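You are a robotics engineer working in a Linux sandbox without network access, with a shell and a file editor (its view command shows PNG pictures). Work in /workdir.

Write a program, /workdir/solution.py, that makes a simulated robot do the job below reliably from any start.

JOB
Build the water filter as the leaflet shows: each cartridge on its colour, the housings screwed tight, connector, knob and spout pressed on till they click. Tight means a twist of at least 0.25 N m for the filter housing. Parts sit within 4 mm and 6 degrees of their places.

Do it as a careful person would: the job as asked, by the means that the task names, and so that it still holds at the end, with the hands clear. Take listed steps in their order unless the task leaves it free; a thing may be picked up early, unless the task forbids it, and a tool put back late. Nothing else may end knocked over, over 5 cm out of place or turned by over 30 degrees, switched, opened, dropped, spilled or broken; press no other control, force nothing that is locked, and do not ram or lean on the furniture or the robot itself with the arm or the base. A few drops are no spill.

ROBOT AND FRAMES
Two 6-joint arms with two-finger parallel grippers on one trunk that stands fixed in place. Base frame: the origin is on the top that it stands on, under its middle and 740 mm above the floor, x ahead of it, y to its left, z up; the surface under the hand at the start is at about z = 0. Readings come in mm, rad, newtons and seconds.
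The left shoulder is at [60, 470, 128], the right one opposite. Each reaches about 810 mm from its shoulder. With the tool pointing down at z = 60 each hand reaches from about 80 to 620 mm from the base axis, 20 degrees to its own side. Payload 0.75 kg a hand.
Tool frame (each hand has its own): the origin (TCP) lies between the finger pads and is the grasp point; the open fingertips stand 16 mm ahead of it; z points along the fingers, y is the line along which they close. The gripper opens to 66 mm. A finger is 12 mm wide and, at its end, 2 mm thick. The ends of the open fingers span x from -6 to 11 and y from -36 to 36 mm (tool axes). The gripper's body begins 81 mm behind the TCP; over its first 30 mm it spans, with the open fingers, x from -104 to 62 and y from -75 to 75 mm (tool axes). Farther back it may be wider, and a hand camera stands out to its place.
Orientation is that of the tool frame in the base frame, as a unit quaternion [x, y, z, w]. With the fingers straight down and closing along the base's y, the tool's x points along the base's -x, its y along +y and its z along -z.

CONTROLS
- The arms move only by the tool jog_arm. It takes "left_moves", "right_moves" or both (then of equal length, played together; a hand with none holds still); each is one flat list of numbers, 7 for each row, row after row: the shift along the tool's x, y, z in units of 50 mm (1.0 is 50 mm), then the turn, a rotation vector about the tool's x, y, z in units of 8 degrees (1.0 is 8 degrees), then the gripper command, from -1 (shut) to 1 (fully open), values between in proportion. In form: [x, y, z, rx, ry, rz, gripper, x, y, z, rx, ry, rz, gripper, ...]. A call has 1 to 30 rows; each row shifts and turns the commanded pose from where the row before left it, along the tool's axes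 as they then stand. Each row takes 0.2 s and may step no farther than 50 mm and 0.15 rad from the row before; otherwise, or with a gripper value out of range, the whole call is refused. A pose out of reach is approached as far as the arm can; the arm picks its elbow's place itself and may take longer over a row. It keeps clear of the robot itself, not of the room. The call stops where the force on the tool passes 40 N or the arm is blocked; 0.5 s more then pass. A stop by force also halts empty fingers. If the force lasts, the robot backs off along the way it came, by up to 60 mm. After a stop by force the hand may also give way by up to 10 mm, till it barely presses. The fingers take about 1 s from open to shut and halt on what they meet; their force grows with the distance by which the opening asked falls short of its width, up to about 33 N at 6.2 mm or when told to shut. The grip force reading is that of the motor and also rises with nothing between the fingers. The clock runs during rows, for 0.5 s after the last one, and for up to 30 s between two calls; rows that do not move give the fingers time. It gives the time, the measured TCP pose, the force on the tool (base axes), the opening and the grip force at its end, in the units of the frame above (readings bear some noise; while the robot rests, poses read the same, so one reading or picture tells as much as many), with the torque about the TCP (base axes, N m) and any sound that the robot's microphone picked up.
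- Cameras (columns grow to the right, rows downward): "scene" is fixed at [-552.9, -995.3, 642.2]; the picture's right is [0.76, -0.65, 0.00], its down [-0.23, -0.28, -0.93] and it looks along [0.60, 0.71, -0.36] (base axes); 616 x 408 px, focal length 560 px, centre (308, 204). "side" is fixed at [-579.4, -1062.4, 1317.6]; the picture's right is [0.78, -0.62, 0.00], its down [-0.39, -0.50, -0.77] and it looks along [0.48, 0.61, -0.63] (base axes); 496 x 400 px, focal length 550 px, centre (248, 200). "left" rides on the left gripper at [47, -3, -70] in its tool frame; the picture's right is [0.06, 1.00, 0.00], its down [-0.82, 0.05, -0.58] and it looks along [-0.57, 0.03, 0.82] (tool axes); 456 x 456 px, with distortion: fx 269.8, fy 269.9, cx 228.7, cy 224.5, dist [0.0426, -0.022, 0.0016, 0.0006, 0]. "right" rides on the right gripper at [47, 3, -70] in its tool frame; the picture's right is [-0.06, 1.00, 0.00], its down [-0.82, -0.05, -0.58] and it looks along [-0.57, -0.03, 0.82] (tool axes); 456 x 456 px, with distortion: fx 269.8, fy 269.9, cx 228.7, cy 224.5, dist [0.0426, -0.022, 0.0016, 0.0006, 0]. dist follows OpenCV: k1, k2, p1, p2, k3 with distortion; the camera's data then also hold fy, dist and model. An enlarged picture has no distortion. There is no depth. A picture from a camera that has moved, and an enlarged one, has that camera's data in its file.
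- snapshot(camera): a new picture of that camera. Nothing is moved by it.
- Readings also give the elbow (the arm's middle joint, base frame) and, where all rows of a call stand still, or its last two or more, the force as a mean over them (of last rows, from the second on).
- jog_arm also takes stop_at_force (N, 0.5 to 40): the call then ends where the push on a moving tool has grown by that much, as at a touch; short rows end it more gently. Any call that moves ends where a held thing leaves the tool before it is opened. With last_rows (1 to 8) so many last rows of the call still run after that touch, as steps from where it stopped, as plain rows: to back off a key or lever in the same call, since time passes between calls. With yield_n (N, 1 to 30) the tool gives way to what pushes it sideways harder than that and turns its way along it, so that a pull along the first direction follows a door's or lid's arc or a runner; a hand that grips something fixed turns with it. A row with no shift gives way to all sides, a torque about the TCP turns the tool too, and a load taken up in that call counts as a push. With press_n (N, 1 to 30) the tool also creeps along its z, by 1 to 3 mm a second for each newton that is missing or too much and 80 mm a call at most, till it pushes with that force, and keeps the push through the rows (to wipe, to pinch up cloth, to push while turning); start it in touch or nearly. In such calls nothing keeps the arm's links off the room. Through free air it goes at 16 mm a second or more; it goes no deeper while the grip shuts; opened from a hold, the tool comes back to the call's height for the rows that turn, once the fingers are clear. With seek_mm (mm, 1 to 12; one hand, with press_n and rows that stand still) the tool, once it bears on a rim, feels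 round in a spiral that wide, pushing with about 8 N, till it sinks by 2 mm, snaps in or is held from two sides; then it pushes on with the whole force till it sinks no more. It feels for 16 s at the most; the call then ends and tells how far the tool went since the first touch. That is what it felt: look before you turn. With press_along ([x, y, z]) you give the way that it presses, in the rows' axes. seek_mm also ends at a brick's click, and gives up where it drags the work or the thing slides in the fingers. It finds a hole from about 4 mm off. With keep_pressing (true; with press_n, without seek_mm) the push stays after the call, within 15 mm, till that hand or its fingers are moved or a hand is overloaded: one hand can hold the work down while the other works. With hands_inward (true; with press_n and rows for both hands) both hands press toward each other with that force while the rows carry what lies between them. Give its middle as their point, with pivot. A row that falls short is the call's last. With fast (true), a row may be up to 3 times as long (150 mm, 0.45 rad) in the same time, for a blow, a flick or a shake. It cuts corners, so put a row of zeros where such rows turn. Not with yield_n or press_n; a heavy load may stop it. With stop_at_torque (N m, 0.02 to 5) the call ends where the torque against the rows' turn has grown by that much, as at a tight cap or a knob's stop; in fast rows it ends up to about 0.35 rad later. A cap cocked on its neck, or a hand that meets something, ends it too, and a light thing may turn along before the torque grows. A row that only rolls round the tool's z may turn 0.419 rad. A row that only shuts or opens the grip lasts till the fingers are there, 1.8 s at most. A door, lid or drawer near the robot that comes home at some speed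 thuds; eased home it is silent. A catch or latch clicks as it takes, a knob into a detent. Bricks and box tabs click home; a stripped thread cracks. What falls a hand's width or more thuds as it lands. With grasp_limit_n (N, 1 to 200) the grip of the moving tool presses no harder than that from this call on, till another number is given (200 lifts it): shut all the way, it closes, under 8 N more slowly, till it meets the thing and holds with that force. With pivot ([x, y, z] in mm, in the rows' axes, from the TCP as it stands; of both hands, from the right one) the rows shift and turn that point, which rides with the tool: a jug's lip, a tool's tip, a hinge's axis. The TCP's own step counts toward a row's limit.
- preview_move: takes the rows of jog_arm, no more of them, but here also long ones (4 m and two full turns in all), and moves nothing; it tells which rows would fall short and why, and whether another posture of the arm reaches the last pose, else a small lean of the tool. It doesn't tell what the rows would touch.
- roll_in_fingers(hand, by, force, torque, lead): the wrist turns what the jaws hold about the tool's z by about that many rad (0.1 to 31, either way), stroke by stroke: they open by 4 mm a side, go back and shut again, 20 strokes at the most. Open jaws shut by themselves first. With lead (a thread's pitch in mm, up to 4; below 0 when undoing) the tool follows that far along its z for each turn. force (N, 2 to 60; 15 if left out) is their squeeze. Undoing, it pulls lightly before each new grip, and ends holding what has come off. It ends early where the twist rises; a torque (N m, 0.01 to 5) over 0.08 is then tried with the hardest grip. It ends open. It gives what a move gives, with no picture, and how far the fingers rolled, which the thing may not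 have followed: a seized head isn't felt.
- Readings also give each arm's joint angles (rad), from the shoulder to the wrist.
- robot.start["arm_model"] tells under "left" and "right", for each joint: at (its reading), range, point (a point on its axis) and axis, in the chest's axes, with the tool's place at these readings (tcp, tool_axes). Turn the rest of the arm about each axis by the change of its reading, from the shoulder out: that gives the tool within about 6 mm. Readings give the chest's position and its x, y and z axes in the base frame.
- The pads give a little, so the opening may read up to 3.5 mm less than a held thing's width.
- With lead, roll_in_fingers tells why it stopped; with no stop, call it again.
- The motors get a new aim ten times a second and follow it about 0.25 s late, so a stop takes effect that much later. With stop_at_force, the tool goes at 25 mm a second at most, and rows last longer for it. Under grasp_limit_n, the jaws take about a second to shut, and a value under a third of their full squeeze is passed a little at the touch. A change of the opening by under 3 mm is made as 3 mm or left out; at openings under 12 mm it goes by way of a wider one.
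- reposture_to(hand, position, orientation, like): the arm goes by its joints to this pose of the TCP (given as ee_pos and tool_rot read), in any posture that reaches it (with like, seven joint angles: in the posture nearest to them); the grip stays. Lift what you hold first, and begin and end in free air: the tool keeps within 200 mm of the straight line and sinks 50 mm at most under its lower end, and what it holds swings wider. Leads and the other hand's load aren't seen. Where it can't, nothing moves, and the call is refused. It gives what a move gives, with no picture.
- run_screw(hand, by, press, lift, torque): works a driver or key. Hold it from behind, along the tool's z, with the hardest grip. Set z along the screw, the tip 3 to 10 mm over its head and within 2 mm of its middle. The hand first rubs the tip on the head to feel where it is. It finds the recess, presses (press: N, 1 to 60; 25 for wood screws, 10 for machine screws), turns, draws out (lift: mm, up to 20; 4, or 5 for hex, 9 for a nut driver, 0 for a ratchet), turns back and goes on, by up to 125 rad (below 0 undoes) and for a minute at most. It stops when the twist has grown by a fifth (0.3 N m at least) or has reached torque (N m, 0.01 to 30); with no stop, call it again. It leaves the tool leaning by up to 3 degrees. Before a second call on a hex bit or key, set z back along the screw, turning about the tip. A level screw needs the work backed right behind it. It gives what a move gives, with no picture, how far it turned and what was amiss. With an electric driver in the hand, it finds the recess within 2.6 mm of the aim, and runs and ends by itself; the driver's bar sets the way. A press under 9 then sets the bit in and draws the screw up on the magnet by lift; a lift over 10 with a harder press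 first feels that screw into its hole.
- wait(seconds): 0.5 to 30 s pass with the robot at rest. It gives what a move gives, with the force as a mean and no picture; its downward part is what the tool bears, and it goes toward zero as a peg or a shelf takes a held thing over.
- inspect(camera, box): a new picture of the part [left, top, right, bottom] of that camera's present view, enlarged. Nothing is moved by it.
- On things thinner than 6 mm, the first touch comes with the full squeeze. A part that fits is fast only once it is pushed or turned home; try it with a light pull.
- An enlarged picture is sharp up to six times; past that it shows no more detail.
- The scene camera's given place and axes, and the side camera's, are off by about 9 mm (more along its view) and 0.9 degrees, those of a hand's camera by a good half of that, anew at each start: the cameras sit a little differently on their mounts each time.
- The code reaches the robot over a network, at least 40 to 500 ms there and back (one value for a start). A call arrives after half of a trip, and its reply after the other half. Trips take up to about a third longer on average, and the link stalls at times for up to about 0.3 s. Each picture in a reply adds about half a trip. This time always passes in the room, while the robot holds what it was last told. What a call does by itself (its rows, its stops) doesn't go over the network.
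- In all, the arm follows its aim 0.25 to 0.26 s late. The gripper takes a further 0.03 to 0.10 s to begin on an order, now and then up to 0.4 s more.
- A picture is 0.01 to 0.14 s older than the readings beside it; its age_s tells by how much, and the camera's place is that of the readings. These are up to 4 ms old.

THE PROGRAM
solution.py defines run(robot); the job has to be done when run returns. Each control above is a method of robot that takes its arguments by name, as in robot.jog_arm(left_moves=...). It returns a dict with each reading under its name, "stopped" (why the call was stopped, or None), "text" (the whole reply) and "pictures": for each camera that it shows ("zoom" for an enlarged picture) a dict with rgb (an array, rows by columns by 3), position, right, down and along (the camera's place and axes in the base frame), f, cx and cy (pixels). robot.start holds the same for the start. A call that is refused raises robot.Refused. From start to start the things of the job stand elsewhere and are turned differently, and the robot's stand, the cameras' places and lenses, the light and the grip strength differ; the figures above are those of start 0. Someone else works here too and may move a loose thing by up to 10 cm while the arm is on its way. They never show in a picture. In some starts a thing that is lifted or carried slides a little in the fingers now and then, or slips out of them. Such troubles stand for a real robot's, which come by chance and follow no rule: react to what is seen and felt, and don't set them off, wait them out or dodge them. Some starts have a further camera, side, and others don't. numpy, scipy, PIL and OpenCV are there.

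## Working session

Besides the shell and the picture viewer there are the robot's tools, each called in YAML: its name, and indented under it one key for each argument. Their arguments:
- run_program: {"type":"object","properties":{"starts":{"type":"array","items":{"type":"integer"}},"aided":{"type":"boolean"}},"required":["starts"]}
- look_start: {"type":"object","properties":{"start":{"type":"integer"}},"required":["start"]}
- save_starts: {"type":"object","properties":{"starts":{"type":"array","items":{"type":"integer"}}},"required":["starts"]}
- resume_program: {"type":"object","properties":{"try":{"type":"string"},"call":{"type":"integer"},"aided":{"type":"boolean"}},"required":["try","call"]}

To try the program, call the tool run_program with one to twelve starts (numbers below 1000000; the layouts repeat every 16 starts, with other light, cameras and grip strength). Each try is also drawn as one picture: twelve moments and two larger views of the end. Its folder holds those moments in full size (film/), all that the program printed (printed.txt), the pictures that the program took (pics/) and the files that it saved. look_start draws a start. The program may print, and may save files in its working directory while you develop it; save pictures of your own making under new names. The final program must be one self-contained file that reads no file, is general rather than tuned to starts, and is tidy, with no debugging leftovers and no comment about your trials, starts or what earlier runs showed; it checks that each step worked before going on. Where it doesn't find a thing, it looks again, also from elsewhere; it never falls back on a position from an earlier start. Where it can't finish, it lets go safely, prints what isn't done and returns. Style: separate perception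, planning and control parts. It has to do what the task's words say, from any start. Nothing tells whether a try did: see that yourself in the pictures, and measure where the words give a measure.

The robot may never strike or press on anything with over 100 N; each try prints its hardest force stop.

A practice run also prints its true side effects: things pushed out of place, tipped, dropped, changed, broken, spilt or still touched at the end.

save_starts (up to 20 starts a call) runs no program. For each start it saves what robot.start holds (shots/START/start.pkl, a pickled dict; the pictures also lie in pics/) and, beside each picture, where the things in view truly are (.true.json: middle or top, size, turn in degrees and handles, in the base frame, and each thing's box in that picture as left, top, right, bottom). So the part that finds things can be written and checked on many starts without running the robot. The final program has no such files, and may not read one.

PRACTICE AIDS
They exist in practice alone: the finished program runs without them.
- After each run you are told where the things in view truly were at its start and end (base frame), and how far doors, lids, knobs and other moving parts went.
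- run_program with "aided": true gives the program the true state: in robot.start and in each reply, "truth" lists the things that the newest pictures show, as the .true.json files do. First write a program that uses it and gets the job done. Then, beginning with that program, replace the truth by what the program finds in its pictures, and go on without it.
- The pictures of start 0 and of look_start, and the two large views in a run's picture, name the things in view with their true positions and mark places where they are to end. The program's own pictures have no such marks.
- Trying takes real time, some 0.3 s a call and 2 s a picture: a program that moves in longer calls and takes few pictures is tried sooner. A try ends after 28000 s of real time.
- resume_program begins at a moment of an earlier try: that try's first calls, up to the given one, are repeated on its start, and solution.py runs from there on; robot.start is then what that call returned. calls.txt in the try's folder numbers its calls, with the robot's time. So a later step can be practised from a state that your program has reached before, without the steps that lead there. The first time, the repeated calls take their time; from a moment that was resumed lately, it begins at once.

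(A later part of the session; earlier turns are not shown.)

```bash
cd /workdir; cat src/i_workcell.py
```

```text
# ======================================================================
# Control: both arms, and looking about
# ======================================================================


class Workcell:
    """Moves one arm at a time clear of everything, and keeps the scene up to date."""

    def __init__(self, robot):
        self.arms = [Arm(robot, side) for side in SHOULDERS]
        self.linkages = [arm.linkage for arm in self.arms]
        self.scene = Scene()
        self.parked = set()

    def arm_of(self, linkage):
        return self.arms[self.linkages.index(linkage)]

    def other(self, arm):
        return self.arms[1 - self.arms.index(arm)]

    def nearest_arms(self, place):
        return sorted(self.arms, key=lambda arm: np.linalg.norm(place - arm.linkage.shoulder))

    def travel(self, arm, joints):
        if np.isnan(joints).any():
            raise OutOfReach("the place is out of reach")
        other = self.other(arm)
        obstacles = self.scene.obstacles() + arm_hull(other.linkage, other.joints)
        arm.follow(plan_route(arm.linkage, arm.joints, joints, arm.balls(), obstacles)[1:])

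    def park(self, arm):
        if arm not in self.parked:
            self.travel(arm, parking_posture(arm.linkage))
            self.parked.add(arm)

    def go(self, arm, joints):
        if not self.other(arm).load:
            self.park(self.other(arm))
        self.parked.discard(arm)
        self.travel(arm, joints)

    def views_from(self, arm, postures, target=None, size=None):
        """Views from those of the postures that the arm can get to."""
        for posture in postures:
            try:
                self.go(arm, posture)
            except Trouble:
                if arm.load and not arm.is_holding:
                    raise
            else:
                yield arm.view(target, size)

    def views_around(self, target, count, size=None, distances=(280, 350), elevations=(50, 65, 80)):
        """Views of a place from several sides, by the arm that holds a part or else the nearest that can."""
        for arm in [arm for arm in self.arms if arm.load] or self.nearest_arms(target):
            postures = looking_postures(arm.linkage, target[None], distances, elevations, count, arm.balls(),
                                        self.scene.obstacles(), self.scene.hulls())
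            if len(postures):
                return list(self.views_from(arm, postures, target if size else None, size))
        return []

    def witness_views(self, holder, points):
        """Views of points near a hand that holds a part, by the other hand, which then gets out of the way again."""
        arm, scene = self.other(holder), self.scene
        hull = arm_hull(holder.linkage, holder.joints)
        hiding, held = scene.hulls() + hull, Thing(holder.load.kind, holder.tool @ holder.load.pose)
        scene.things.append(held)
        try:
            postures = looking_postures(arm.linkage, points, (340, 420, 500), (20, 35, 50), 2, arm.balls(),
                                        scene.obstacles() + hull, hiding)
            views = list(self.views_from(arm, postures, points.mean(0), 1.3 * np.ptp(points[:, 2]) + 40))
            self.park(arm)
        finally:
            scene.things.remove(held)
        return views

    def survey(self):
        """Look over the table, calibrate the arms, and find the job's things."""
        scene = self.scene
        views = [arm.view() for arm in self.arms]
        for arm in self.arms:
            self.park(arm)
        for arm in self.arms:
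            views += self.views_from(arm, survey_postures(arm.linkage))
        views += self.calibrate(views)
        for view in views:
            view.locate()
        scene.explore(views)
        if any(scene.missing(kind) > 0 for kinds in SEARCH_ORDER for kind in kinds):
            views = list(self.sweep())
            scene.explore(views)
        for holder in scene.of_kind(HOLDER):
            scene.seek([SPOUT], self.views_around(holder.middle + 70 * UP, 3, 260, (300, 350), (45, 55, 70)))
        scene.fence_off()

    def calibrate(self, views):
        """Find the base, and calibrate both arms on it. Gives the views that this took."""
        calibration, more = Calibration(self.linkages), []
        calibration.begin(views[::-1])
        for arm in self.arms[::-1]:
            for distances in ((290, 360, 450), (320, 400)):
                target = carry(calibration.base, SLAB_TOP * UP)
                for view in self.views_from(arm, calibration_postures(arm.linkage, target, distances, self.scene.obstacles())):
                    calibration.use(view)
                    more.append(view)
                if len(calibration.sightings[arm.linkage]) >= 7:
                    break
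            if len(calibration.sightings[arm.linkage]) < 4:
                raise Trouble(f"the {arm.side} hand doesn't see the base well enough")
            arm.linkage.calibrated = True
        self.scene.base.pose = calibration.base
        self.scene.things.append(self.scene.base)
        return more

    def sweep(self):
        """Views of the whole table, piece by piece."""
        for row, y in enumerate(np.linspace(-420, 560, 6)):
            for x in (170, 430)[::1 - 2 * (row % 2)]:
                yield from self.views_around(np.array([x, y, 20.0]), 1, distances=(330, 400), elevations=(65, 80))

    def search(self, kind, near):
        """Look for a missing part around the place, if there is one, and then all over the table. Gives it, if found."""
        scene, known = self.scene, list(self.scene.things)
        if near is not None:
            scene.seek([kind], self.views_around(np.r_[near[:2], 20.0], 3), near[:2] + [[-190], [190]])
        if scene.things == known:
            scene.seek([kind], list(self.sweep()))
        return next((thing for thing in scene.things if thing not in known), None)

    def find_base(self):
        """Look for the base from farther off."""
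        base = self.scene.base
        for view in self.views_around(carry(base.pose, SLAB_TOP * UP), 3, distances=(360, 430)):
            load = next((arm.load for arm in self.arms if arm.load), None)
            if refind_base(self.scene, view, load):
                return
        raise Trouble("the base isn't to be seen")
```

```bash
cd /workdir; cat src/j_job.py
```

```text
# ======================================================================
# Control: the job
# ======================================================================

ATTEMPTS = 10
# A fit or a plan that has no solution raises a ValueError.
SETBACKS = (Trouble, ValueError)
RING_TILT = 8 * DEG
# A part that is a little off its seat slides in under this push (N), and doesn't yet slip in the fingers.
PROBE = 14.0
TIGHT, WRIST_TRAVEL = 0.4, 2.8
# Where to try a seat: along the camera's line of sight, where it is least sure, and across it.
SEARCH_OFFSETS = [(0, 0), (1.7, 0), (-1.7, 0), (0, 1.3), (0, -1.3), (3.4, 0), (-3.4, 0)]


@dataclass
class Progress:
    """How far the present step has got, and what has gone wrong in it."""
    failures: list = field(default_factory=list)
    last_seen: np.ndarray = None
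    is_placed: bool = False
    misplaced: Thing = None
    searches: int = 0
    presses: int = 0
    screwed: float = 0.0


class Job:
    """Takes the parts to their places, one step of the leaflet after the other."""

    def __init__(self, robot):
        self.cell = Workcell(robot)
        self.scene = self.cell.scene
        self.arm = self.cell.arms[0]
        self.progress = Progress()

    def do(self, step):
        self.progress = Progress()
        for arm in self.cell.arms:
            arm.has_clicked = False
        self.persist(self.fit, step)
        if step.kind is HOUSING:
            self.persist(self.tighten, step)
        if step.kind is SPOUT:
            self.persist(self.straighten, step)

    def persist(self, action, step):
        """Repeat the action, setting things right after each trouble, till it says that it is done."""
        for _ in range(ATTEMPTS):
            try:
                if action(step):
                    return
            except SETBACKS as trouble:
                print(f"{step.kind.name}: {trouble}")
                self.recover()
        raise Trouble(f"the {step.kind.name} didn't get into its place")

    def fit(self, step):
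        progress = self.progress
        if not progress.is_placed and (progress.last_seen is not None or not self.scene.of_kind(step.kind)):
            self.find_again(step)
        if not progress.is_placed:
            self.bring(step)
        return progress.is_placed and self.check(step)

    def find_again(self, step):
        """Look for a lost part: by turns near where it was and all over the table, and else at its seat."""
        progress = self.progress
        progress.searches += 1
        near, progress.last_seen = progress.last_seen if progress.searches % 2 else None, None
        progress.misplaced = self.cell.search(step.kind, near)
        if progress.misplaced and near is not None and np.linalg.norm(progress.misplaced.middle - near) > 20:
            progress.failures.clear()
        progress.is_placed = not progress.misplaced and self.look_at_seat(step, step.rest) is not None

    def bring(self, step):
        """Take a part for the step to the base, or else to a place from which that can be done."""
        progress, scene = self.progress, self.scene
        things = [progress.misplaced] if progress.misplaced in scene.things else scene.of_kind(step.kind)
        if not things:
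            raise Trouble("there is none to be seen")
        transfer = plan_step(self.cell.linkages, scene, step, things, progress.failures)
        if not np.isfinite(transfer.cost):
            self.doubt(things[0], "no hand can take it from there to its place")
        progress.failures.append(transfer)
        self.pick(transfer)
        if transfer.table_pose is not None:
            self.set_down(transfer.table_pose)
            progress.failures.pop()
            return
        for onward in transfer.passes:
            self.pass_on(onward)
        self.insert(step)

    def approach(self, transfer):
        """Bring the open fingers around the thing, correcting by what the camera sees on the way."""
        arm = self.arm = self.cell.arm_of(transfer.linkage)
        thing, grip = transfer.thing, transfer.grip
        planned = thing.pose = thing.pose @ transfer.turn
        arm.jaws = jaw_opening(grip)
        self.cell.go(arm, arm.linkage.readings_for(planned @ grip.tool @ shift(z=-STANDOFF)))
        if not track(self.scene, thing, arm.view(), False):
            self.doubt(thing, "it has gone from its place")
        moved = difference(thing.pose @ grip.tool, planned @ grip.tool)
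        if np.linalg.norm(moved[:3]) > 22 or np.linalg.norm(moved[3:]) > 20 * DEG:
            self.progress.failures.clear()
            raise Trouble("it isn't where it was")
        stroke = Stroke(arm, (thing.pose @ grip.tool)[:3, 2], thing.pose @ grip.tool, PADS)
        if stroke.run_to(38, 16, within=2.5):
            if not track(self.scene, thing, arm.view(thing.middle, 1.5 * thing.kind.size + 20), True):
                stroke.back_out(STANDOFF)
                self.doubt(thing, "it can't be made out from close by")
            stroke.goal = thing.pose @ grip.tool
            stroke.run_to(0, 7, 8, within=1.2)
        if stroke.push > 4:
            stroke.relax(2)
        if stroke.left > min(0.6 * grip.width, 8):
            stroke.back_out(STANDOFF)
            raise Trouble("the fingers met something on their way")
        return stroke

    def doubt(self, thing, reason):
        """Give up the attempt, and have the thing looked for anew."""
        self.scene.things.remove(thing)
        self.progress.last_seen = thing.middle
        raise Trouble(reason)

    def grasp(self, transfer):
        thing, grip = transfer.thing, transfer.grip
        stroke = self.approach(transfer)
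        arm = self.arm
        held = inverse(arm.tool) @ thing.pose
        arm.set_jaws(0)
        if abs(arm.opening + 0.8 - grip.width) > min(4.5, 0.45 * grip.width):
            arm.set_jaws(jaw_opening(grip))
            stroke.back_out(STANDOFF)
            raise Trouble("the fingers didn't close on it")
        self.scene.things.remove(thing)
        arm.load = Load(thing.kind, grip, shift(y=-(held @ grip.tool)[1, 3]) @ held)

    def pick(self, transfer):
        self.grasp(transfer)
        arm = self.arm
        if not Stroke(arm, UP, shift(z=LIFT) @ arm.tool, arm.load.pose[:3, 3]).leave(7):
            raise Trouble("it doesn't come free")

    def pass_on(self, onward):
        """Hold the load out, and take it with the other hand."""
        giver, scene = self.arm, self.scene
        joints, transfer = plan_meeting(self.cell.linkages, giver.linkage, giver.load, onward, scene.obstacles())
        self.cell.go(giver, joints)
        for last_try in (False, False, True):
            track_load(scene, giver.view(), giver.load)
            transfer.thing = Thing(giver.load.kind, giver.tool @ giver.load.pose)
            scene.things.append(transfer.thing)
            try:
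                self.grasp(transfer)
                break
            except Trouble:
                scene.things = [thing for thing in scene.things if thing is not transfer.thing]
                self.arm, self.progress.last_seen = giver, None
                giver.set_jaws(0)
                if last_try:
                    raise
        self.let_go(giver)

    def hover(self, part_pose, heights):
        """Carry the part over a pose, which it gives back turned as suits the hand."""
        arm, obstacles = self.arm, self.scene.obstacles()
        part_pose = best_turn(arm.linkage, arm.load, part_pose, obstacles, heights[-1])
        self.cell.go(arm, highest_hover(arm.linkage, part_pose @ inverse(arm.load.pose), heights, arm.balls(), obstacles))
        return part_pose

    def let_go(self, arm, stroke=None):
        """Take the push off, open the fingers and draw them back."""
        grip, arm.load = arm.load.grip, None
        if stroke and stroke.push > 3:
            stroke.relax(2)
        arm.set_jaws(jaw_opening(grip))
        withdraw(arm, STANDOFF)

    def set_down(self, table_pose):
        arm, load = self.arm, self.arm.load
        table_pose = self.hover(table_pose, [LIFT])
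        track_load(self.scene, arm.view(), load)
        table_pose = aligned(load.kind, table_pose, arm.tool @ load.pose)
        stroke = Stroke(arm, -UP, table_pose @ inverse(load.pose), carry(load.pose, load.kind.middle))
        stroke.run_to(7, 10)
        stroke.run_to(-9, 2.5, 6, is_guided=True)
        self.scene.things.append(Thing(load.kind, table_pose))
        self.let_go(arm, stroke)

    def sight(self, step, is_close):
        """See how the base stands and how the part sits in the fingers; False if the base isn't where it was."""
        arm, scene = self.arm, self.scene
        seat = carry(scene.base.pose @ step.pose(step.mouth), [0, 0, 10])
        view = arm.view(seat, 110 if step.kind in (KNOB, CONNECTOR, SPOUT) else 150) if is_close else arm.view()
        sees_base = track_base(scene, view, arm.load, seat if is_close else None)
        # The hand that holds the spout sees little of its foot and its arch.
        if not (step.kind is SPOUT and (sees_base or is_close) and self.witness(step)):
            track_load(scene, view, arm.load)
        return sees_base

    def witness(self, step):
        """See with the other hand how the spout stands over its seat; False if that can't be seen."""
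        arm, scene = self.arm, self.scene
        seat = carry(scene.base.pose @ step.pose(step.mouth), [0, 0, -10])
        views = self.cell.witness_views(arm, np.vstack([seat, carry(arm.tool @ arm.load.pose, SPOUT_LANDMARKS)]))
        return bool(views) and witness_load(scene, views, arm.tool, arm.load, seat)

    def seat_goal(self, step, offset=(0, 0)):
        """The pose of the tool that has the part where it is to be let go."""
        arm, load = self.arm, self.arm.load
        seat = aligned(step.kind, self.scene.base.pose @ step.pose(step.let_go), arm.tool @ load.pose)
        across = unit(arm.tool[:3, 1] * [1, 1, 0])
        seat[:3, 3] += offset[0] * np.cross(across, UP) + offset[1] * across
        if step.kind is RING:
            wall = load.grip.tool[1, 3]
            seat = seat @ shift(y=wall + 0.8 * np.sign(wall)) @ about(0, np.sign(wall) * RING_TILT) @ shift(y=-wall)
        return seat @ inverse(load.pose)

    def insert(self, step):
        arm, scene = self.arm, self.scene
        depth, free = step.mouth - step.let_go, step.clear - step.let_go
        heights = [free + more for more in (70, 45) if sees_seat(arm.linkage, step, arm.load.grip, step.clear + more)]
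        for is_last in (False, True):
            axis = arm.load.pose[:3, 2]
            self.hover(scene.base.pose @ step.pose(step.let_go), heights + [free + HOVER])
            if not (self.sight(step, False) or is_last):
                self.cell.find_base()
            elif angle_between(axis, arm.load.pose[:3, 2]) < 6 * DEG:
                break
        stroke = Stroke(arm, -scene.base.pose[:3, 2], self.seat_goal(step), arm.load.pose[:3, 3])
        if step.kind is HOUSING and not (stroke.run_to(free + 6, 14, within=1.5) and stroke.run_to(depth + 25, 12, 9)):
            stroke.back_out(free + HOVER)
            raise Trouble("it doesn't pass over the cartridge")
        hindrances = 0
        for offset in SEARCH_OFFSETS:
            stroke.run_to(depth + (16 if step.kind is RING else 10), 14, within=1.5)
            self.sight(step, True)
            stroke.goal, stroke.point = self.seat_goal(step, offset), arm.load.pose[:3, 3]
            if self.enter(step, stroke):
                self.progress.is_placed = True
                scene.mount(step, step.rest)
                return self.let_go(arm, stroke)
            arm.load.was_pushed = True
            # What stops the part well short of its seat is in the hand's way, and the base is dragged along by it.
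            hindrances += stroke.left > depth + (10 if step.kind is RING else 4)
            stroke.relax()
            if hindrances == 2:
                break
            stroke.back_out(max(depth + 18, stroke.left + 10))
        stroke.back_out(free + HOVER)
        raise Trouble("it doesn't go into its place")

    def enter(self, step, stroke):
        """Lead the part from just over its seat to where it is let go; False if it sticks on the way."""
        arm, depth = self.arm, step.mouth - step.let_go
        if step.kind is RING:
            stroke.run_to(7, 2.5, 7, within=0.6)
            stroke.run_to(0, 2, 6, within=0.6)
            return stroke.left < 3
        arm.has_clicked = False
        try:
            stroke.run_to(depth + 3, 2.5, 7, within=0.7)
            stroke.run_to(depth - 3, 2, 4)
            if stroke.run_to(max(0.4 * depth, 2.5), 2.5, min(step.push, PROBE), is_guided=True):
                stroke.press(step.push)
        except Trouble:
            if not arm.has_clicked:
                raise
        # A housing has much play on its collar, and how high it is in the fingers is hard to see.
        return arm.has_clicked if step.clicks else stroke.left < (20 if step.kind is HOUSING else 3.5)

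    def look_at_seat(self, step, height):
        """Where the part is, in the frame of its seat at that height; None if it isn't to be seen about there."""
        scene, kind = self.scene, step.kind
        middle, size = carry(scene.base.pose @ step.pose(height), kind.middle), 1.3 * kind.size + 70
        views = []
        for look in range(3):
            scene.mount(step, height)
            for view in self.cell.views_around(middle, look, size)[-1:] if look else [self.arm.view(middle, size)]:
                before = scene.base.pose
                track_base(scene, view, None, None if look else middle)
                for earlier in views:
                    earlier.move(scene.base.pose @ inverse(before))
                views.append(view)
            scene.mount(step, None)
            offset = seated_pose(scene, step, views, height)
            if offset is None:
                views.clear()
            elif look or is_seated(offset):
                break
        return offset

    def check(self, step):
        """Make sure that the part sits in its place. If not, help it in, or note where it is to be taken anew."""
        progress, scene = self.progress, self.scene
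        if step.clicks and self.arm.has_clicked:
            return True
        offset = self.look_at_seat(step, step.rest)
        if is_seated(offset) and not step.clicks:
            progress.misplaced = None
        elif step.kind is RING and hangs_on_collar(offset) and progress.presses < 3:
            progress.presses += 1
            self.press_ring(step, offset)
            return False
        elif offset is not None:
            progress.misplaced = Thing(step.kind, scene.base.pose @ step.pose(step.rest) @ offset)
            scene.things.append(progress.misplaced)
        else:
            progress.misplaced = self.cell.search(step.kind, carry(scene.base.pose, (*step.at, 0)))
            if not progress.misplaced:
                print(f"The {step.kind.name} can't be made out in its place, but it is nowhere else.")
        progress.is_placed = progress.misplaced is None
        scene.mount(step, step.rest if progress.is_placed else None)
        return progress.is_placed

    def come_from_above(self, tools, opening):
        """Hover with open fingers over the best of these poses on the base. Gives that pose, and the stroke to it."""
        scene = self.scene
        for has_looked_about in (False, True):
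            linkage, tool = plan_from_above(self.cell.linkages, scene.base.pose @ tools, opening, scene.obstacles())
            arm = self.arm = self.cell.arm_of(linkage)
            place = inverse(scene.base.pose) @ tool
            arm.jaws = opening
            self.cell.go(arm, highest_hover(linkage, tool, [70, 45], arm.balls(), scene.obstacles()))
            if track_base(scene, arm.view(), None) or has_looked_about:
                return place, Stroke(arm, -scene.base.pose[:3, 2], scene.base.pose @ place, np.zeros(3))
            self.cell.find_base()

    def press_ring(self, step, offset):
        """Wipe a ring that hangs askew down its collar, with a fingertip on its high side."""
        scene = self.scene
        high_side = step.pose(step.home) @ about(2, np.arctan2(-offset[1, 2], -offset[0, 2]))
        place, stroke = self.come_from_above(high_side @ about(2, np.array([90, -90]) * DEG) @ PRESSING_GRIP.tool,
                                             PRESSING_GRIP.width)
        stroke.run_to(32, 12, within=1.5)
        mouth = carry(scene.base.pose, (*step.at, COLLAR_TOP))
        track_base(scene, self.arm.view(mouth, 150), None, mouth)
        stroke.goal = scene.base.pose @ shift(*-2 * high_side[:3, 0]) @ place
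        stroke.run_to(24, 3, 6, within=0.6)
        stroke.run_to(1, 2, 5)
        if stroke.left > 3:
            stroke.goal = scene.base.pose @ shift(*high_side[:3, 0]) @ place
            for _ in range(3):
                stroke.step(0)
            stroke.run_to(1, 2, 9)
        stroke.back_out(STANDOFF)

    def tighten(self, step):
        """Take the housing from above and screw it down till it is tight."""
        _, stroke = self.come_from_above(step.pose(step.rest) @ AZIMUTHS @ SCREWING_GRIP.tool, FULL_OPENING)
        if not (stroke.run_to(33, 12, within=1.5) and stroke.run_to(0, 8, 8, within=0.8)):
            raise Trouble("the fingers don't get around it")
        is_tight = self.screw()
        self.arm.roll(0.0, 0.4)
        withdraw(self.arm, 60)
        if is_tight and self.progress.screwed < THREAD_LENGTH - 2.5:
            is_tight = is_seated(self.look_at_seat(step, step.home))
        self.scene.mount(step, step.home if is_tight else step.rest)
        return is_tight

    def screw(self):
        """Turn the housing stroke by stroke: briskly down its thread, slowly where it may get tight. Ends open."""
        arm = self.arm
        for _ in range(6):
            arm.roll(-WRIST_TRAVEL, 0.4)
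            arm.set_jaws(0)
            if abs(arm.opening - SCREWING_GRIP.width) > 5:
                raise Trouble("the fingers didn't close on it")
            is_tight = False
            while arm.aim[5] < WRIST_TRAVEL - 0.01 and not is_tight:
                start, brisk = arm.aim[5], THREAD_LENGTH - 2.0 - self.progress.screwed
                span = min(WRIST_TRAVEL - start, np.clip(brisk, 1.4, 2.8))
                is_tight = arm.twist(start + span, 0.3 if brisk >= span else 0.05, TIGHT)
                self.progress.screwed += arm.aim[5] - start
                if not is_tight:
                    arm.nudge(np.zeros(3), -UP * THREAD_PITCH * span / (2 * np.pi))
            arm.set_jaws(FULL_OPENING)
            if is_tight:
                arm.renew_aim(arm.joints)
                return True
        return False

    def straighten(self, step):
        """Swing the spout, which turns freely in its seat, to its heading by closing the fingers on its nozzle."""
        _, stroke = self.come_from_above(step.pose(step.home) @ np.array([grip.tool for grip in NOZZLE_GRIPS]), 56)
        if not (stroke.run_to(33, 12, within=1.5) and stroke.run_to(0, 6, 6, within=0.5)):
            raise Trouble("the fingers don't get around it")
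        self.arm.set_jaws(0)
        has_nozzle = self.arm.opening > 5
        self.arm.set_jaws(40)
        withdraw(self.arm, 60)
        return has_nozzle

    def recover(self):
        """Get the hand into free air, and what it still holds onto the table."""
        arm = self.arm
        for _ in range(3):
            try:
                if arm.load and not arm.is_holding:
                    arm.load, self.progress.last_seen = None, carry(arm.tool, PADS)
                if not arm.load:
                    arm.set_jaws(arm.jaws or min(arm.opening + 20, FULL_OPENING))
                if min(clearances(arm.linkage, arm.joints, arm.balls(), self.scene.obstacles())) < 25:
                    Stroke(arm, UP, shift(z=LIFT) @ arm.tool, PADS).leave(7)
                if arm.load:
                    self.set_down(plan_put_away(arm.linkage, arm.load, arm.tool, self.scene.obstacles()))
                return
            except SETBACKS as trouble:
                print(trouble)

    def finish(self):
        """Let go of what is still held, and take the hands out of the way."""
        if self.arm.load:
            self.recover()
        for arm in sorted(self.cell.arms, key=lambda arm: arm is not self.arm):
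            try:
                self.cell.park(arm)
            except SETBACKS as trouble:
                print(trouble)


def run(robot):
    job, to_do = Job(robot), list(STEPS)
    try:
        job.cell.survey()
        while to_do:
            job.do(to_do[0])
            to_do.pop(0)
    except SETBACKS as trouble:
        print(f"Given up: {trouble}.")
    job.finish()
    print("Not done: " + ", ".join(step.kind.name for step in to_do) if to_do else "The filter is built.")
```

```bash
cd /workdir; cat src/c_part_models.py src/d_fitting.py
```

```text
# ======================================================================
# Models: the things on the table
# ======================================================================

WHITE, TABLE, BLACK, GLASS = (190, 190, 190), (105, 105, 105), (28, 28, 28), (112, 122, 132)
GREEN, YELLOW, BLUE = (45, 125, 55), (175, 130, 15), (25, 65, 150)
RED, WOOD, PAPER = (165, 55, 35), (145, 108, 60), (165, 160, 140)
# These look lighter or darker than what is behind them, as the light falls.
CHROME, IVORY = CHANGEFUL = (150, 150, 150), (190, 190, 188)
ANY_COLOUR = (np.nan,) * 3


@dataclass(frozen=True, eq=False)
class Rest:
    """A way to lie on the table, and the height at which the thing then is widest."""
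    pose: np.ndarray
    level: float
    has_heading: bool = True
    is_on_table: bool = True


@dataclass(frozen=True, eq=False)
class Grip:
    """A pose of the tool in a part's frame, and how much it is to be avoided."""
    tool: np.ndarray
    width: float
    cost: float


@dataclass(frozen=True, eq=False)
class Kind:
    """A kind of thing. Parts have their axis along z, and the end that goes in first at the origin."""
    name: str
    shape: list
    hull: list
    rests: list
    grips: list = ()
    is_round: bool = True

    @property
    def middle(self):
        return np.mean([s.frame[:3, 3] for s in self.hull], 0)

    @property
    def size(self):
        return 2 * max(np.linalg.norm(s.frame[:3, 3] - self.middle) + np.hypot(s.half[:2].max(), s.half[2])
                       for s in self.hull)


def standing(level, z=0.0, has_heading=False):
    return Rest(shift(z=z), level, has_heading, z == 0)


def lying(radius, length):
    return Rest(shift(z=radius) @ about(1, np.pi / 2) @ shift(z=-length / 2), radius)


def upside_down(length, level):
    return Rest(shift(z=length) @ about(1, np.pi), level, False)


def grips(point, pad, width, costs, flip_cost=0.0, azimuth=0.0):
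    """Grips that put the point between the pads, `pad` mm ahead of the TCP.

    `costs` lists the slopes (deg) at which the fingers point down the part's axis. The camera is
    on the lower side of the hand, or on the upper side in the flipped grips.
    """
    return [Grip(about(2, azimuth * DEG) @ shift(*point) @ about(1, (90 + slope) * DEG) @ about(2, flip)
                 @ shift(-3, 0, -pad), width, cost + extra)
            for slope, cost in costs.items() for flip, extra in ((0, 0), (np.pi, flip_cost))
            if extra is not None and not (flip and slope == 90)]


SLAB_TOP, COLLAR_TOP = 34.1, 50.1
COLLARS = {YELLOW: (-105, 0), BLACK: (-20, 0), BLUE: (65, 0)}
INLET, OUTLET, VALVE = (-167, 0), (162, 22), (135, -24)


def base_shape():
    solids = [block([-188.5, -48.5, 2], [188.5, 48.5, 32.2], WHITE), block([-186, -46, 2], [186, 46, SLAB_TOP], WHITE)]
    for z in (7.2, SLAB_TOP - 5.7):
        corners = lattice([-184.3, 184.3], [-44.3, 44.3], z)[[0, 1, 3, 2]]
        solids += [rod(5.7, corners[k], corners[k - 1], WHITE) for k in range(4)]
    for colour, at in COLLARS.items():
        shaded = tuple(np.array(colour) * 0.3 + 40)
        solids += [tube(23, SLAB_TOP, COLLAR_TOP, WHITE, 19.6, at), tube(6, SLAB_TOP, 55.7, colour, 0, at),
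                   tube(19.7, SLAB_TOP, COLLAR_TOP - 0.02, shaded, 19.59, at, rims=False),
                   tube(19.6, SLAB_TOP, SLAB_TOP + 0.5, shaded, 0, at, rims=False),
                   block([at[0] - 33, -50.3, 8], [at[0] + 33, -48, 26.5], colour)]
    return solids + [tube(10.9, SLAB_TOP, 49.8, GREEN, 6.2, INLET), tube(6.2, SLAB_TOP, 49, GREEN, 0, INLET, rims=False),
                     tube(5.3, SLAB_TOP, 49.01, BLACK, 0, INLET),
                     tube(10.8, SLAB_TOP, 53, CHROME, 0, OUTLET), tube(5.4, SLAB_TOP, 53.01, CHROME, 0, OUTLET),
                     tube(9.8, SLAB_TOP, 39.8, BLACK, 0, VALVE), tube(4.1, 39.8, 52.3, CHROME, 0, VALVE)]


def spout_shape():
    bend = [(34 * (1 - np.cos(a)), 0, 120 + 34 * np.sin(a)) for a in np.linspace(0, 163 * DEG, 9)]
    line = [(0, 0, 43)] + bend
    return [tube(5, 0, 17, CHROME), tube(9, 17, 43, CHROME)] + [rod(5, a, b, CHROME) for a, b in zip(line, line[1:])]


def cartridge(name, colour):
    shape = [tube(18, 0, 6.5, WHITE), tube(17.8, 6.5, 89.8, colour), tube(18, 89.8, 95.3, WHITE, 6.9),
             tube(6.9, 89.8, 90.3, BLACK, rims=False)]
    costs = {90: 0, 75: 0.2, 60: 0.5, 45: 0.9, 30: 1.5}
    return Kind(name, shape, [tube(18, 0, 95.3, colour)], [standing(94), lying(18, 95.3)],
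                grips((0, 0, 76), 8, 36, costs, 1.5))


BASE = Kind("filter base", base_shape(),
            [block([-190, -50, 0], [190, 50, SLAB_TOP], WHITE)]
            + [tube(r, SLAB_TOP, z, WHITE, 0, at) for r, z, at in [(11, 50, INLET), (11, 53, OUTLET), (10, 52, VALVE)]
               + [(23, COLLAR_TOP, at) for at in COLLARS.values()] + [(6, 56, at) for at in COLLARS.values()]],
            [standing(40, has_heading=True)], is_round=False)

RING_SHAPE = [tube(29.6, 0.05, 4.8, RED, 24.2)]
RING = Kind("sealing ring", RING_SHAPE, RING_SHAPE, [standing(4), standing(18, z=14)],
            [grip for wall in (26.85, -26.85) for pad, extra in ((12, 0), (15.6, 2)) for grip in
             grips((0, wall, 2.5), pad, 5.3, {90: extra, 75: extra + 0.5, 60: extra + 1.2, 45: extra + 2.5}, 1.5)])

# The fingertips on a ring that lies round its collar.
PRESSING_GRIP = Grip(shift(z=4.8 + FINGERTIP) @ about(1, np.pi) @ shift(x=-4), 52, 0)

CARTRIDGES = {YELLOW: cartridge("sediment cartridge", YELLOW), BLACK: cartridge("carbon cartridge", BLACK),
              BLUE: cartridge("mineral cartridge", BLUE)}

HOUSING_SHAPE = [tube(28.7, 0, 12.2, WHITE, 27), tube(27, 12.2, 82.2, GLASS, rims=False), tube(28.1, 82.2, 100, WHITE),
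                 tube(26.2, 100, 102, WHITE)]
HOUSING = Kind("filter housing", HOUSING_SHAPE, [tube(28.5, 0, 102, WHITE)],
               [lying(28.3, 102), standing(100), upside_down(102, 100)],
               grips((0, 0, 66), 3, 54, {60: 0.8, 50: 0.3, 40: 0}, 1.2)
               + grips((0, 0, 66), 3, 54, {30: 0, 20: 0.2, 10: 0.5, 0: 0.8, -45: 1})
               + grips((0, 0, 56), 11, 54, {20: 2.5, 0: 2.5, -20: 2.5})
               + grips((0, 0, 90), 3, 56, {90: 0, 75: 0.3}))
SCREWING_GRIP = Grip(shift(z=91) @ about(1, np.pi), 56, 0)
THREAD_PITCH, THREAD_LENGTH = 3.0, 6 * np.pi

KNOB = Kind("flow knob", [tube(14.3, 0, 18.7, BLACK)], [tube(14.3, 0, 21, BLACK)], [standing(12), lying(14.3, 21)],
            grips((0, 0, 12), 8, 28, {90: 0, 75: 0.4, 60: 1, 45: 2}, 1.0))

CONNECTOR_SHAPE = [tube(4.1, 0, 0.8, IVORY), tube(5, 0.8, 14, IVORY), tube(9.4, 14, 30, GREEN), tube(7.5, 30, 32, GREEN),
                   tube(4.6, 32, 37, IVORY), *cone((5.8, 4.6), 37, 43, IVORY), *cone((5.8, 4.1), 43, 49.5, IVORY),
                   tube(4.0, 49.5, 50, IVORY)]
CONNECTOR = Kind("hose connector", CONNECTOR_SHAPE,
                 [tube(5, 0, 14, WHITE), tube(9.4, 14, 32, GREEN), tube(5, 32, 50, WHITE)], [lying(9.4, 50), standing(30)],
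                 grips((0, 0, 26.5), 11, 19, {90: 0, 75: 0.1, 60: 0.6, 50: 0.2, 40: 0, 30: 0.2, 20: 0.8, 0: 0})
                 + [Grip(shift(z=25) @ about(1, np.pi / 2) @ about(2, side * np.pi / 2) @ shift(-4, 0, -11), 50, 1.5)
                    for side in (1, -1)])

SPOUT = Kind("filter spout", spout_shape(), spout_shape(),
             [Rest(shift(-20, side * -80, 10.5) @ about(0, side * -92 * DEG), 7) for side in (1, -1)],
             grips((0, 0, 126), 3, 10, {90: 0, 75: 0.3, 105: 0.4, 60: 0.8}, None)
             + grips((-34, 0, 154), 9, 10, {90: 0.5, 75: 0.5, 60: 0.6}, 0.0, 180)
             + grips((-58, 0, 144), 9, 10, {45: 1, 30: 1, 15: 1}, 0.0, 180)
             + [grip for azimuth in range(-120, 121, 30) for grip in
                grips((0, 0, 64), 9, 10, {45: 1.8, 30: 1.5}, 0.5, azimuth)]
             + [grip for azimuth in (90, -90) for grip in
                grips((0, 0, 32), 11, 18, {40: 1.5, 30: 1.5, 15: 1.5, 0: 1.5}, 0.5, azimuth)], is_round=False)
# The fingers on both sides of the spout's nozzle.
NOZZLE_GRIPS = [grip for x, azimuth in ((63, 0), (-63, 180))
                for grip in grips((x, 0, 138), 9, 10, {90: 0, 65: 0, 40: 0}, None, azimuth)]
SPOUT_LANDMARKS = np.array([[0, 0, 0], [0, 0, 30], [0, 0, 80], [34, 0, 154], [66, 0, 130]], float)

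BOARD_SHAPE = [block([-35, -125, 0], [35, 125, 5], WOOD)] + [block([x - 2, -125, 5], [x + 2, 125, 14], WOOD)
                                                             for x in (-12, 12)]
BOARD = Kind("ribbed board", BOARD_SHAPE, BOARD_SHAPE, [standing(8, has_heading=True)], is_round=False)

HOLDER_HULL = [block([-35, -75, 0], [35, 75, 25], WOOD)]
HOLDER = Kind("spout holder", HOLDER_HULL + [tube(5.5, 24, 25.01, BLACK, at=(0, -40))], HOLDER_HULL,
              [standing(24, has_heading=True)], is_round=False)
SPOUT_IN_HOLDER = shift(0, 45, 4)

LEAFLET_SHAPE = placed([block([-210, 0, 0], [210, 2, 297], PAPER)], about(0, -28 * DEG))
LEAFLET = Kind("leaflet", LEAFLET_SHAPE, LEAFLET_SHAPE + [block([-210, 0.54 * z, 0], [210, 192, z], PAPER)
                                                          for z in (65, 130, 195, 262)], [], is_round=False)
# What a leaning leaflet covers of the table, as seen from the front.
LEAFLET_FOOT = Kind("foot of a leaflet", [block([-210, 0, 0], [210, 90, 1], PAPER)],
                    [block([-210, 0, 0], [210, 25, 1], PAPER)], [standing(0, has_heading=True)], is_round=False)


@dataclass(frozen=True, eq=False)
class Step:
    """Where a part goes on the base, and how hard it is pushed there (N).

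    The heights are the part's when it is home, when it is let go, when it meets the mouth of its
    seat and when it is clear of all that stands there.
    """
    kind: Kind
    at: tuple
    home: float
    let_go: float
    mouth: float
    clear: float
    push: float = 7.0
    clicks: bool = False
    yaw: float = 0.0

    @property
    def rest(self):
        """The height at which the part comes to rest when it is let go."""
        return self.let_go if self.kind is HOUSING else self.home

    def pose(self, height):
        return flat(*self.at, self.yaw, height)


# The leaflet's order. The middle collar comes first, while there is most room beside it.
COLOURS = (BLACK, YELLOW, BLUE)
STEPS = ([Step(RING, COLLARS[colour], SLAB_TOP, 54.2, 56.0, 56.0) for colour in COLOURS]
         + [Step(CARTRIDGES[colour], COLLARS[colour], SLAB_TOP, SLAB_TOP, 55.7, 55.7, 9) for colour in COLOURS]
         + [Step(HOUSING, COLLARS[colour], 39.0, 48.0, COLLAR_TOP, 129.5) for colour in COLOURS]
         + [Step(CONNECTOR, INLET, 36.0, 36.0, 50.0, 50.0, 32, True),
            Step(KNOB, VALVE, 40.0, 40.0, 52.3, 52.3, 32, True),
            Step(SPOUT, OUTLET, 36.0, 36.0, 53.0, 53.0, 24, True, -90 * DEG)])


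def hand_hull(opening=40.0):
    """Solids around a hand, for the other one to keep off."""
    tips, roots = opening / 2 + 15, opening / 2 + 26
    return [block([-14, -tips, -20], [19, tips, FINGERTIP], BLACK), block([-24, -roots, -67], [28, roots, -20], BLACK),
            block([-24, -79, -95], [28, 79, -67], BLACK), block([28, -16, -95], [66, 16, -63], BLACK),
            block([-117, -28, -140], [-24, 28, -88], BLACK), tube(48, -235, -85, BLACK)]


# The pole between the arms, and what the arms stand on.
FURNITURE = [tube(48, 0, 60, BLACK), tube(40, 60, 135, BLACK), rod(24, (0, 0, 100), (-160, 0, 570), BLACK)] + [
    tube(radius, low, high, BLACK, at=shoulder[:2])
    for shoulder in SHOULDERS.values() for radius, low, high in ((110, 0, 25), (80, 25, 90), (55, 90, 170))]
# The robot keeps its hands out of these, going by its readings.
GUARDED = [tube(120, 0, 89, BLACK, at=shoulder[:2]) for shoulder in SHOULDERS.values()]

# ======================================================================
# Perception: fitting shapes to the edges in pictures
# ======================================================================

# How much thicker or thinner than its model a thing may look, which mustn't be taken for a change of distance.
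SWELLING = 0.15


def picture_pose(picture):
    u, _, vt = np.linalg.svd(np.c_[picture["right"], picture["down"], picture["along"]])
    return pose(u @ vt, picture["position"])


class View:
    """A picture of a hand camera, with the readings at which it was taken."""

    def __init__(self, picture, linkage, joints, opening):
        self.linkage, self.joints, self.opening = linkage, joints, opening
        self.focal = np.array([picture["f"], picture.get("fy", picture["f"])])
        self.centre = np.array([picture["cx"], picture["cy"]]) - 0.5
        self.lens = np.array(picture.get("dist", np.zeros(5)))
        self.rgb = np.asarray(picture["rgb"], np.uint8)
        self.size = np.array(self.rgb.shape[1::-1])
        self.image = cv2.GaussianBlur(self.rgb.astype(np.float32), (0, 0), 0.7)
        self.locate()

    def locate(self):
        """Place the camera, and mask the fingers, by the arm's present calibration."""
        self.tool = self.linkage.true_tool(self.joints)
        self.pose = self.tool @ self.linkage.camera_mount()
        self.from_world = inverse(self.pose)
        fingers = np.zeros(self.rgb.shape[:2], np.uint8)
        for side, k in itertools.product((1, -1), range(len(FINGER_SECTIONS) - 1)):
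            corners = carry(self.tool, finger_corners(self.opening, side, FINGER_SECTIONS[k:k + 2]))
            cv2.fillConvexPoly(fingers, cv2.convexHull(self.project(corners).round().astype(np.int32)), 1)
        rim = self.focal[0] * (0.012 if self.linkage.calibrated else 0.09)
        self.clear = cv2.distanceTransform(1 - fingers, cv2.DIST_L2, 3) > rim

    def move(self, correction):
        self.pose = correction @ self.pose
        self.from_world = inverse(self.pose)

    def pixels(self, points):
        """Pixels of points given in the camera's frame."""
        x = points[..., :2] / np.maximum(points[..., 2:], 1.0)
        k1, k2, p1, p2, _ = self.lens
        near = np.clip(x, -1, 1)
        r2, xy = (near ** 2).sum(-1, keepdims=True), near[..., :1] * near[..., 1:]
        x = x * (1 + k1 * r2 + k2 * r2 ** 2) + 2 * xy * [p1, p2] + (r2 + 2 * near ** 2) * [p2, p1]
        return np.clip(x * self.focal + self.centre, -2e4, 2e4)

    def project(self, points):
        return self.pixels(carry(self.from_world, points))

    def shows(self, pixels, border=2):
        inside = ((pixels >= border) & (pixels <= self.size - 1 - border)).all(-1)
        at = np.clip(pixels.round().astype(int), 0, self.size - 1)
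        return inside & self.clear[at[..., 1], at[..., 0]]

    def meets_table(self, rays):
        ways = rays @ self.pose[:3, :3].T
        x = self.pose[0, 3] + ways[:, 0] * self.pose[2, 3] / np.maximum(-ways[:, 2], 1e-6)
        return (ways[:, 2] < -0.1) & (x > -70) & (x < 730)

    def sample(self, pixels, image=None):
        image = self.image if image is None else image
        at = pixels.astype(np.float32)
        return cv2.remap(image, at[..., 0], at[..., 1], cv2.INTER_LINEAR, borderMode=cv2.BORDER_REPLICATE)


def outline(solid, step):
    """Points and tangents along the edges of a solid that is given in the camera's frame."""
    eye, half = -solid.frame[:3, 3] @ solid.frame[:3, :3], solid.half
    points, tangents = [np.zeros((0, 3))], [np.zeros((0, 3))]

    def add_line(a, b):
        n = max(1, int(np.linalg.norm(b - a) / step))
        points.append(a + (b - a) * (np.arange(n)[:, None] + 0.5) / n)
        tangents.append(np.tile(unit(b - a), (n, 1)))

    if not solid.is_round:
        for axis, i, j in itertools.product(range(3), (1, -1), (1, -1)):
            add_line(half * np.roll([-1, i, j], axis), half * np.roll([1, i, j], axis))
    else:
        for radius, z in itertools.product((solid.radius, solid.bore), (-half[2], half[2])):
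            if radius and solid.rims:
                points.append(circle(radius, z, max(8, int(2 * np.pi * radius / step))))
                tangents.append(points[-1][:, [1, 0, 2]] * [-1, 1, 0] / radius)
        away = np.hypot(eye[0], eye[1])
        for side in (1, -1) if away > solid.radius else ():
            a = np.arctan2(eye[1], eye[0]) + side * np.arccos(solid.radius / away)
            foot = solid.radius * np.array([np.cos(a), np.sin(a), 0])
            add_line(foot - half[2] * UP, foot + half[2] * UP)
    return carry(solid.frame, np.vstack(points)), np.vstack(tangents) @ solid.frame[:3, :3].T


@dataclass
class Edges:
    """Edge points that a view should show, with the change of colour along their outward normals."""
    points: np.ndarray
    pixels: np.ndarray
    normals: np.ndarray
    contrast: np.ndarray
    shiny: np.ndarray


def in_front_of(others, rays):
    """Those of the solids (camera frame) that any of the rays may meet."""
    if not others:
        return []
    centres = np.array([s.frame[:3, 3] for s in others])
    sizes = np.array([np.linalg.norm(s.half) for s in others])
    along = np.maximum(centres @ rays.T, 0).max(1)
    return [s for s, met in zip(others, (centres ** 2).sum(1) - along ** 2 < (sizes + 3) ** 2) if met]


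def telling_colour(a, b):
    """The mix of channels that tells the colours a from b, even with one of them in shadow."""
    brighter = np.log(np.linalg.norm(a, axis=1, keepdims=True) / np.linalg.norm(b, axis=1, keepdims=True))
    return unit(a) - unit(b) + unit(unit(a) + unit(b)) * (brighter - np.clip(brighter, -0.3, 0.3))


def expected_edges(view, solids, others, most=260):
    """The visible edges of the solids (base frame) among the others; None if there are too few."""
    solids, others = placed(solids, view.from_world), placed(others, view.from_world)
    span = 2 * max(np.linalg.norm(s.half) for s in solids)
    spacing = [max(min(5 * np.linalg.norm(s.frame[:3, 3]) / view.focal[0], span / 16), span / 120) for s in solids]
    outlines = [outline(s, step) for s, step in zip(solids, spacing)]
    points, tangents = map(np.vstack, zip(*outlines))
    owner = np.repeat(np.arange(len(solids)), [len(p) for p, _ in outlines])
    keep = np.flatnonzero((points[:, 2] > 20) & view.shows(view.pixels(points), 3))
    if len(keep) < 12:
        return None
    keep = keep[::1 + len(keep) // (4 * most)]
    points, tangents, owner = points[keep], tangents[keep], owner[keep]
    depth = np.linalg.norm(points, axis=1)
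    across = unit(np.cross(points, tangents)) * depth[:, None] / 1500
    scene = solids + in_front_of(others, unit(points))
    rays = unit(np.vstack([points + across, points - across]))
    hit, which = cast(scene, rays)
    which[(which < 0) & ~view.meets_table(rays)] = -2
    hit, which = hit.reshape(2, -1), which.reshape(2, -1)
    colours = np.array([ANY_COLOUR if s.colour in CHANGEFUL else s.colour for s in scene] + [ANY_COLOUR, TABLE], float)
    contrast = telling_colour(*colours[which])
    alike = np.linalg.norm(contrast, axis=1) < 0.08
    stands_out = np.abs(np.minimum(hit[0], 1e4) - np.minimum(hit[1], 1e4)) > 8
    own = which == owner
    keep = np.where(own, np.abs(hit - depth) < 5, hit > depth - 0.6).all(0)
    keep &= (own[0] != own[1]) & (stands_out | ~alike)
    if keep.sum() < 10:
        return None
    contrast[alike] = np.nan
    outward = np.where(own[0], -1, 1)[:, None]
    points, tangents, across, contrast = (a[keep] for a in (points, tangents, outward * across, outward * contrast))
    pixels = view.pixels(points)
    normals = unit(view.pixels(points + 0.1 * tangents) - pixels)[:, ::-1] * [-1, 1]
    normals *= np.sign(((view.pixels(points + across) - pixels) * normals).sum(1))[:, None]
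    return Edges(points, pixels, normals, unit(contrast), np.isnan(colours[owner[keep], :1]))


def match_edges(view, edges, reach):
    """For each expected edge point: how many pixels off the picture has it, and how clearly."""
    offsets = np.linspace(-1, 1, 33) * (reach + 1)
    lines = edges.pixels[:, None] + offsets[:, None] * edges.normals[:, None]
    ahead, behind = (view.sample(lines + side * edges.normals[:, None]) for side in (1, -1))
    change = ahead - behind
    unsigned = np.isnan(edges.contrast[:, :1])
    strength = np.where(unsigned, np.linalg.norm(change, axis=2),
                        np.einsum("nkc,nc->nk", change, np.nan_to_num(edges.contrast)))
    peak = view.shows(lines)
    peak[:, 1:-1] &= (strength[:, 1:-1] >= strength[:, :-2]) & (strength[:, 1:-1] > strength[:, 2:])
    clarity = peak * np.clip((strength / ((ahead + behind).mean(2) / 2 + 30) - 0.04) / 0.14, 0, 1)
    # Highlights on chrome are stronger than its outline, so there the outermost clear edge counts.
    farther_out = np.maximum.accumulate(clarity[:, :1:-1], 1)[:, ::-1]
    merit = np.where(edges.shiny, clarity[:, 1:-1] * (1 - 0.8 * farther_out),
                     np.sqrt(np.maximum(peak * strength, 0))[:, 1:-1]) * np.exp(-0.5 * (offsets[1:-1] / reach) ** 2)
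    i, j = np.arange(len(merit)), merit.argmax(1) + 1
    a, b, c = strength[i, j - 1], strength[i, j], strength[i, j + 1]
    fraction = 0.5 * np.clip((a - c) / np.minimum(a - 2 * b + c, -1e-6), -1, 1)
    return offsets[j] + fraction * (offsets[1] - offsets[0]), clarity[i, j]


def edge_slopes(view, edges, centre):
    """Pixels that the edges move for a shift of the shape, a turn about the centre (base axes) and a swelling."""
    moved = view.pixels(edges.points[:, None] + 0.01 * view.from_world[:3, :3].T) - edges.pixels[:, None]
    slopes = np.einsum("nkc,nc->nk", moved, edges.normals) / 0.01
    return np.c_[slopes, np.cross(carry(view.pose, edges.points) - centre, slopes), np.linalg.norm(slopes, axis=1)]


@dataclass
class Fit:
    pose: np.ndarray
    score: float = 0.0
    count: int = 0
    information: np.ndarray = field(default_factory=lambda: np.zeros((6, 6)))
    likeness: float = 0.0

    @property
    def merit(self):
        return self.score * max(self.likeness, 0.0)


def slack(shift_mm, turn_deg, axes=np.eye(3), pivot=(0, 0, 0)):
    """Information matrix of a guess that may be off by so much along and about the axes.

    The turns are about the pivot, which is given from the guess's origin.
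    """
    spread = np.r_[np.broadcast_to(shift_mm, 3), np.broadcast_to(turn_deg, 3) * DEG]
    at_pivot = np.eye(6)
    at_pivot[:3, 3:] = np.cross(np.eye(3), pivot).T
    local = np.kron(np.eye(2), axes.T) @ at_pivot / spread[:, None]
    return local.T @ local


def keep_depth(view, point, frame, spread):
    """Information matrix that keeps a point of the thing in that frame at its distance from the camera."""
    return slack((50, 50, spread), 90, swing(UP, unit(point - view.pose[:3, 3])), point - frame[:3, 3])


def fit_shape(views, solids, guess, prior, others=(), reaches=(7, 4, 2, 1.5)):
    """Move the shape from the guess till its edges lie on those of the views.

    The reaches, in pixels of an unenlarged picture, say how far to search in each round.
    """
    result = Fit(guess)
    for reach in reaches:
        found = []
        for view in views:
            edges = expected_edges(view, placed(solids, result.pose), others)
            if edges is not None:
                scale = max(1.0, view.focal[0] / 350)
                off, clarity = match_edges(view, edges, reach * scale)
                found.append(np.c_[edge_slopes(view, edges, result.pose[:3, 3]) / scale, off / scale, clarity])
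        if not found:
            return Fit(guess)
        found = np.vstack(found)
        slopes, off, clarity = found[:, :7], found[:, 7], found[:, 8]
        pull, step = np.r_[prior @ difference(guess, result.pose), 0], np.zeros(7)
        for width in reach / np.array([1, 1.5, 2, 3]):
            weights = clarity / (1 + ((off - slopes @ step) / width) ** 2) ** 2
            weights *= min(1.0, 150 * len(views) / len(off)) / max(1.0, width) ** 2
            information = (slopes.T * weights) @ slopes
            step = np.linalg.solve(information + block_diag(prior, SWELLING ** -2), (slopes.T * weights) @ off + pull)
        score = np.mean(clarity * (np.abs(off - slopes @ step) < 1))
        result = Fit(nudged(result.pose, step[:6]), score, len(off), information[:6, :6])
    return result
```

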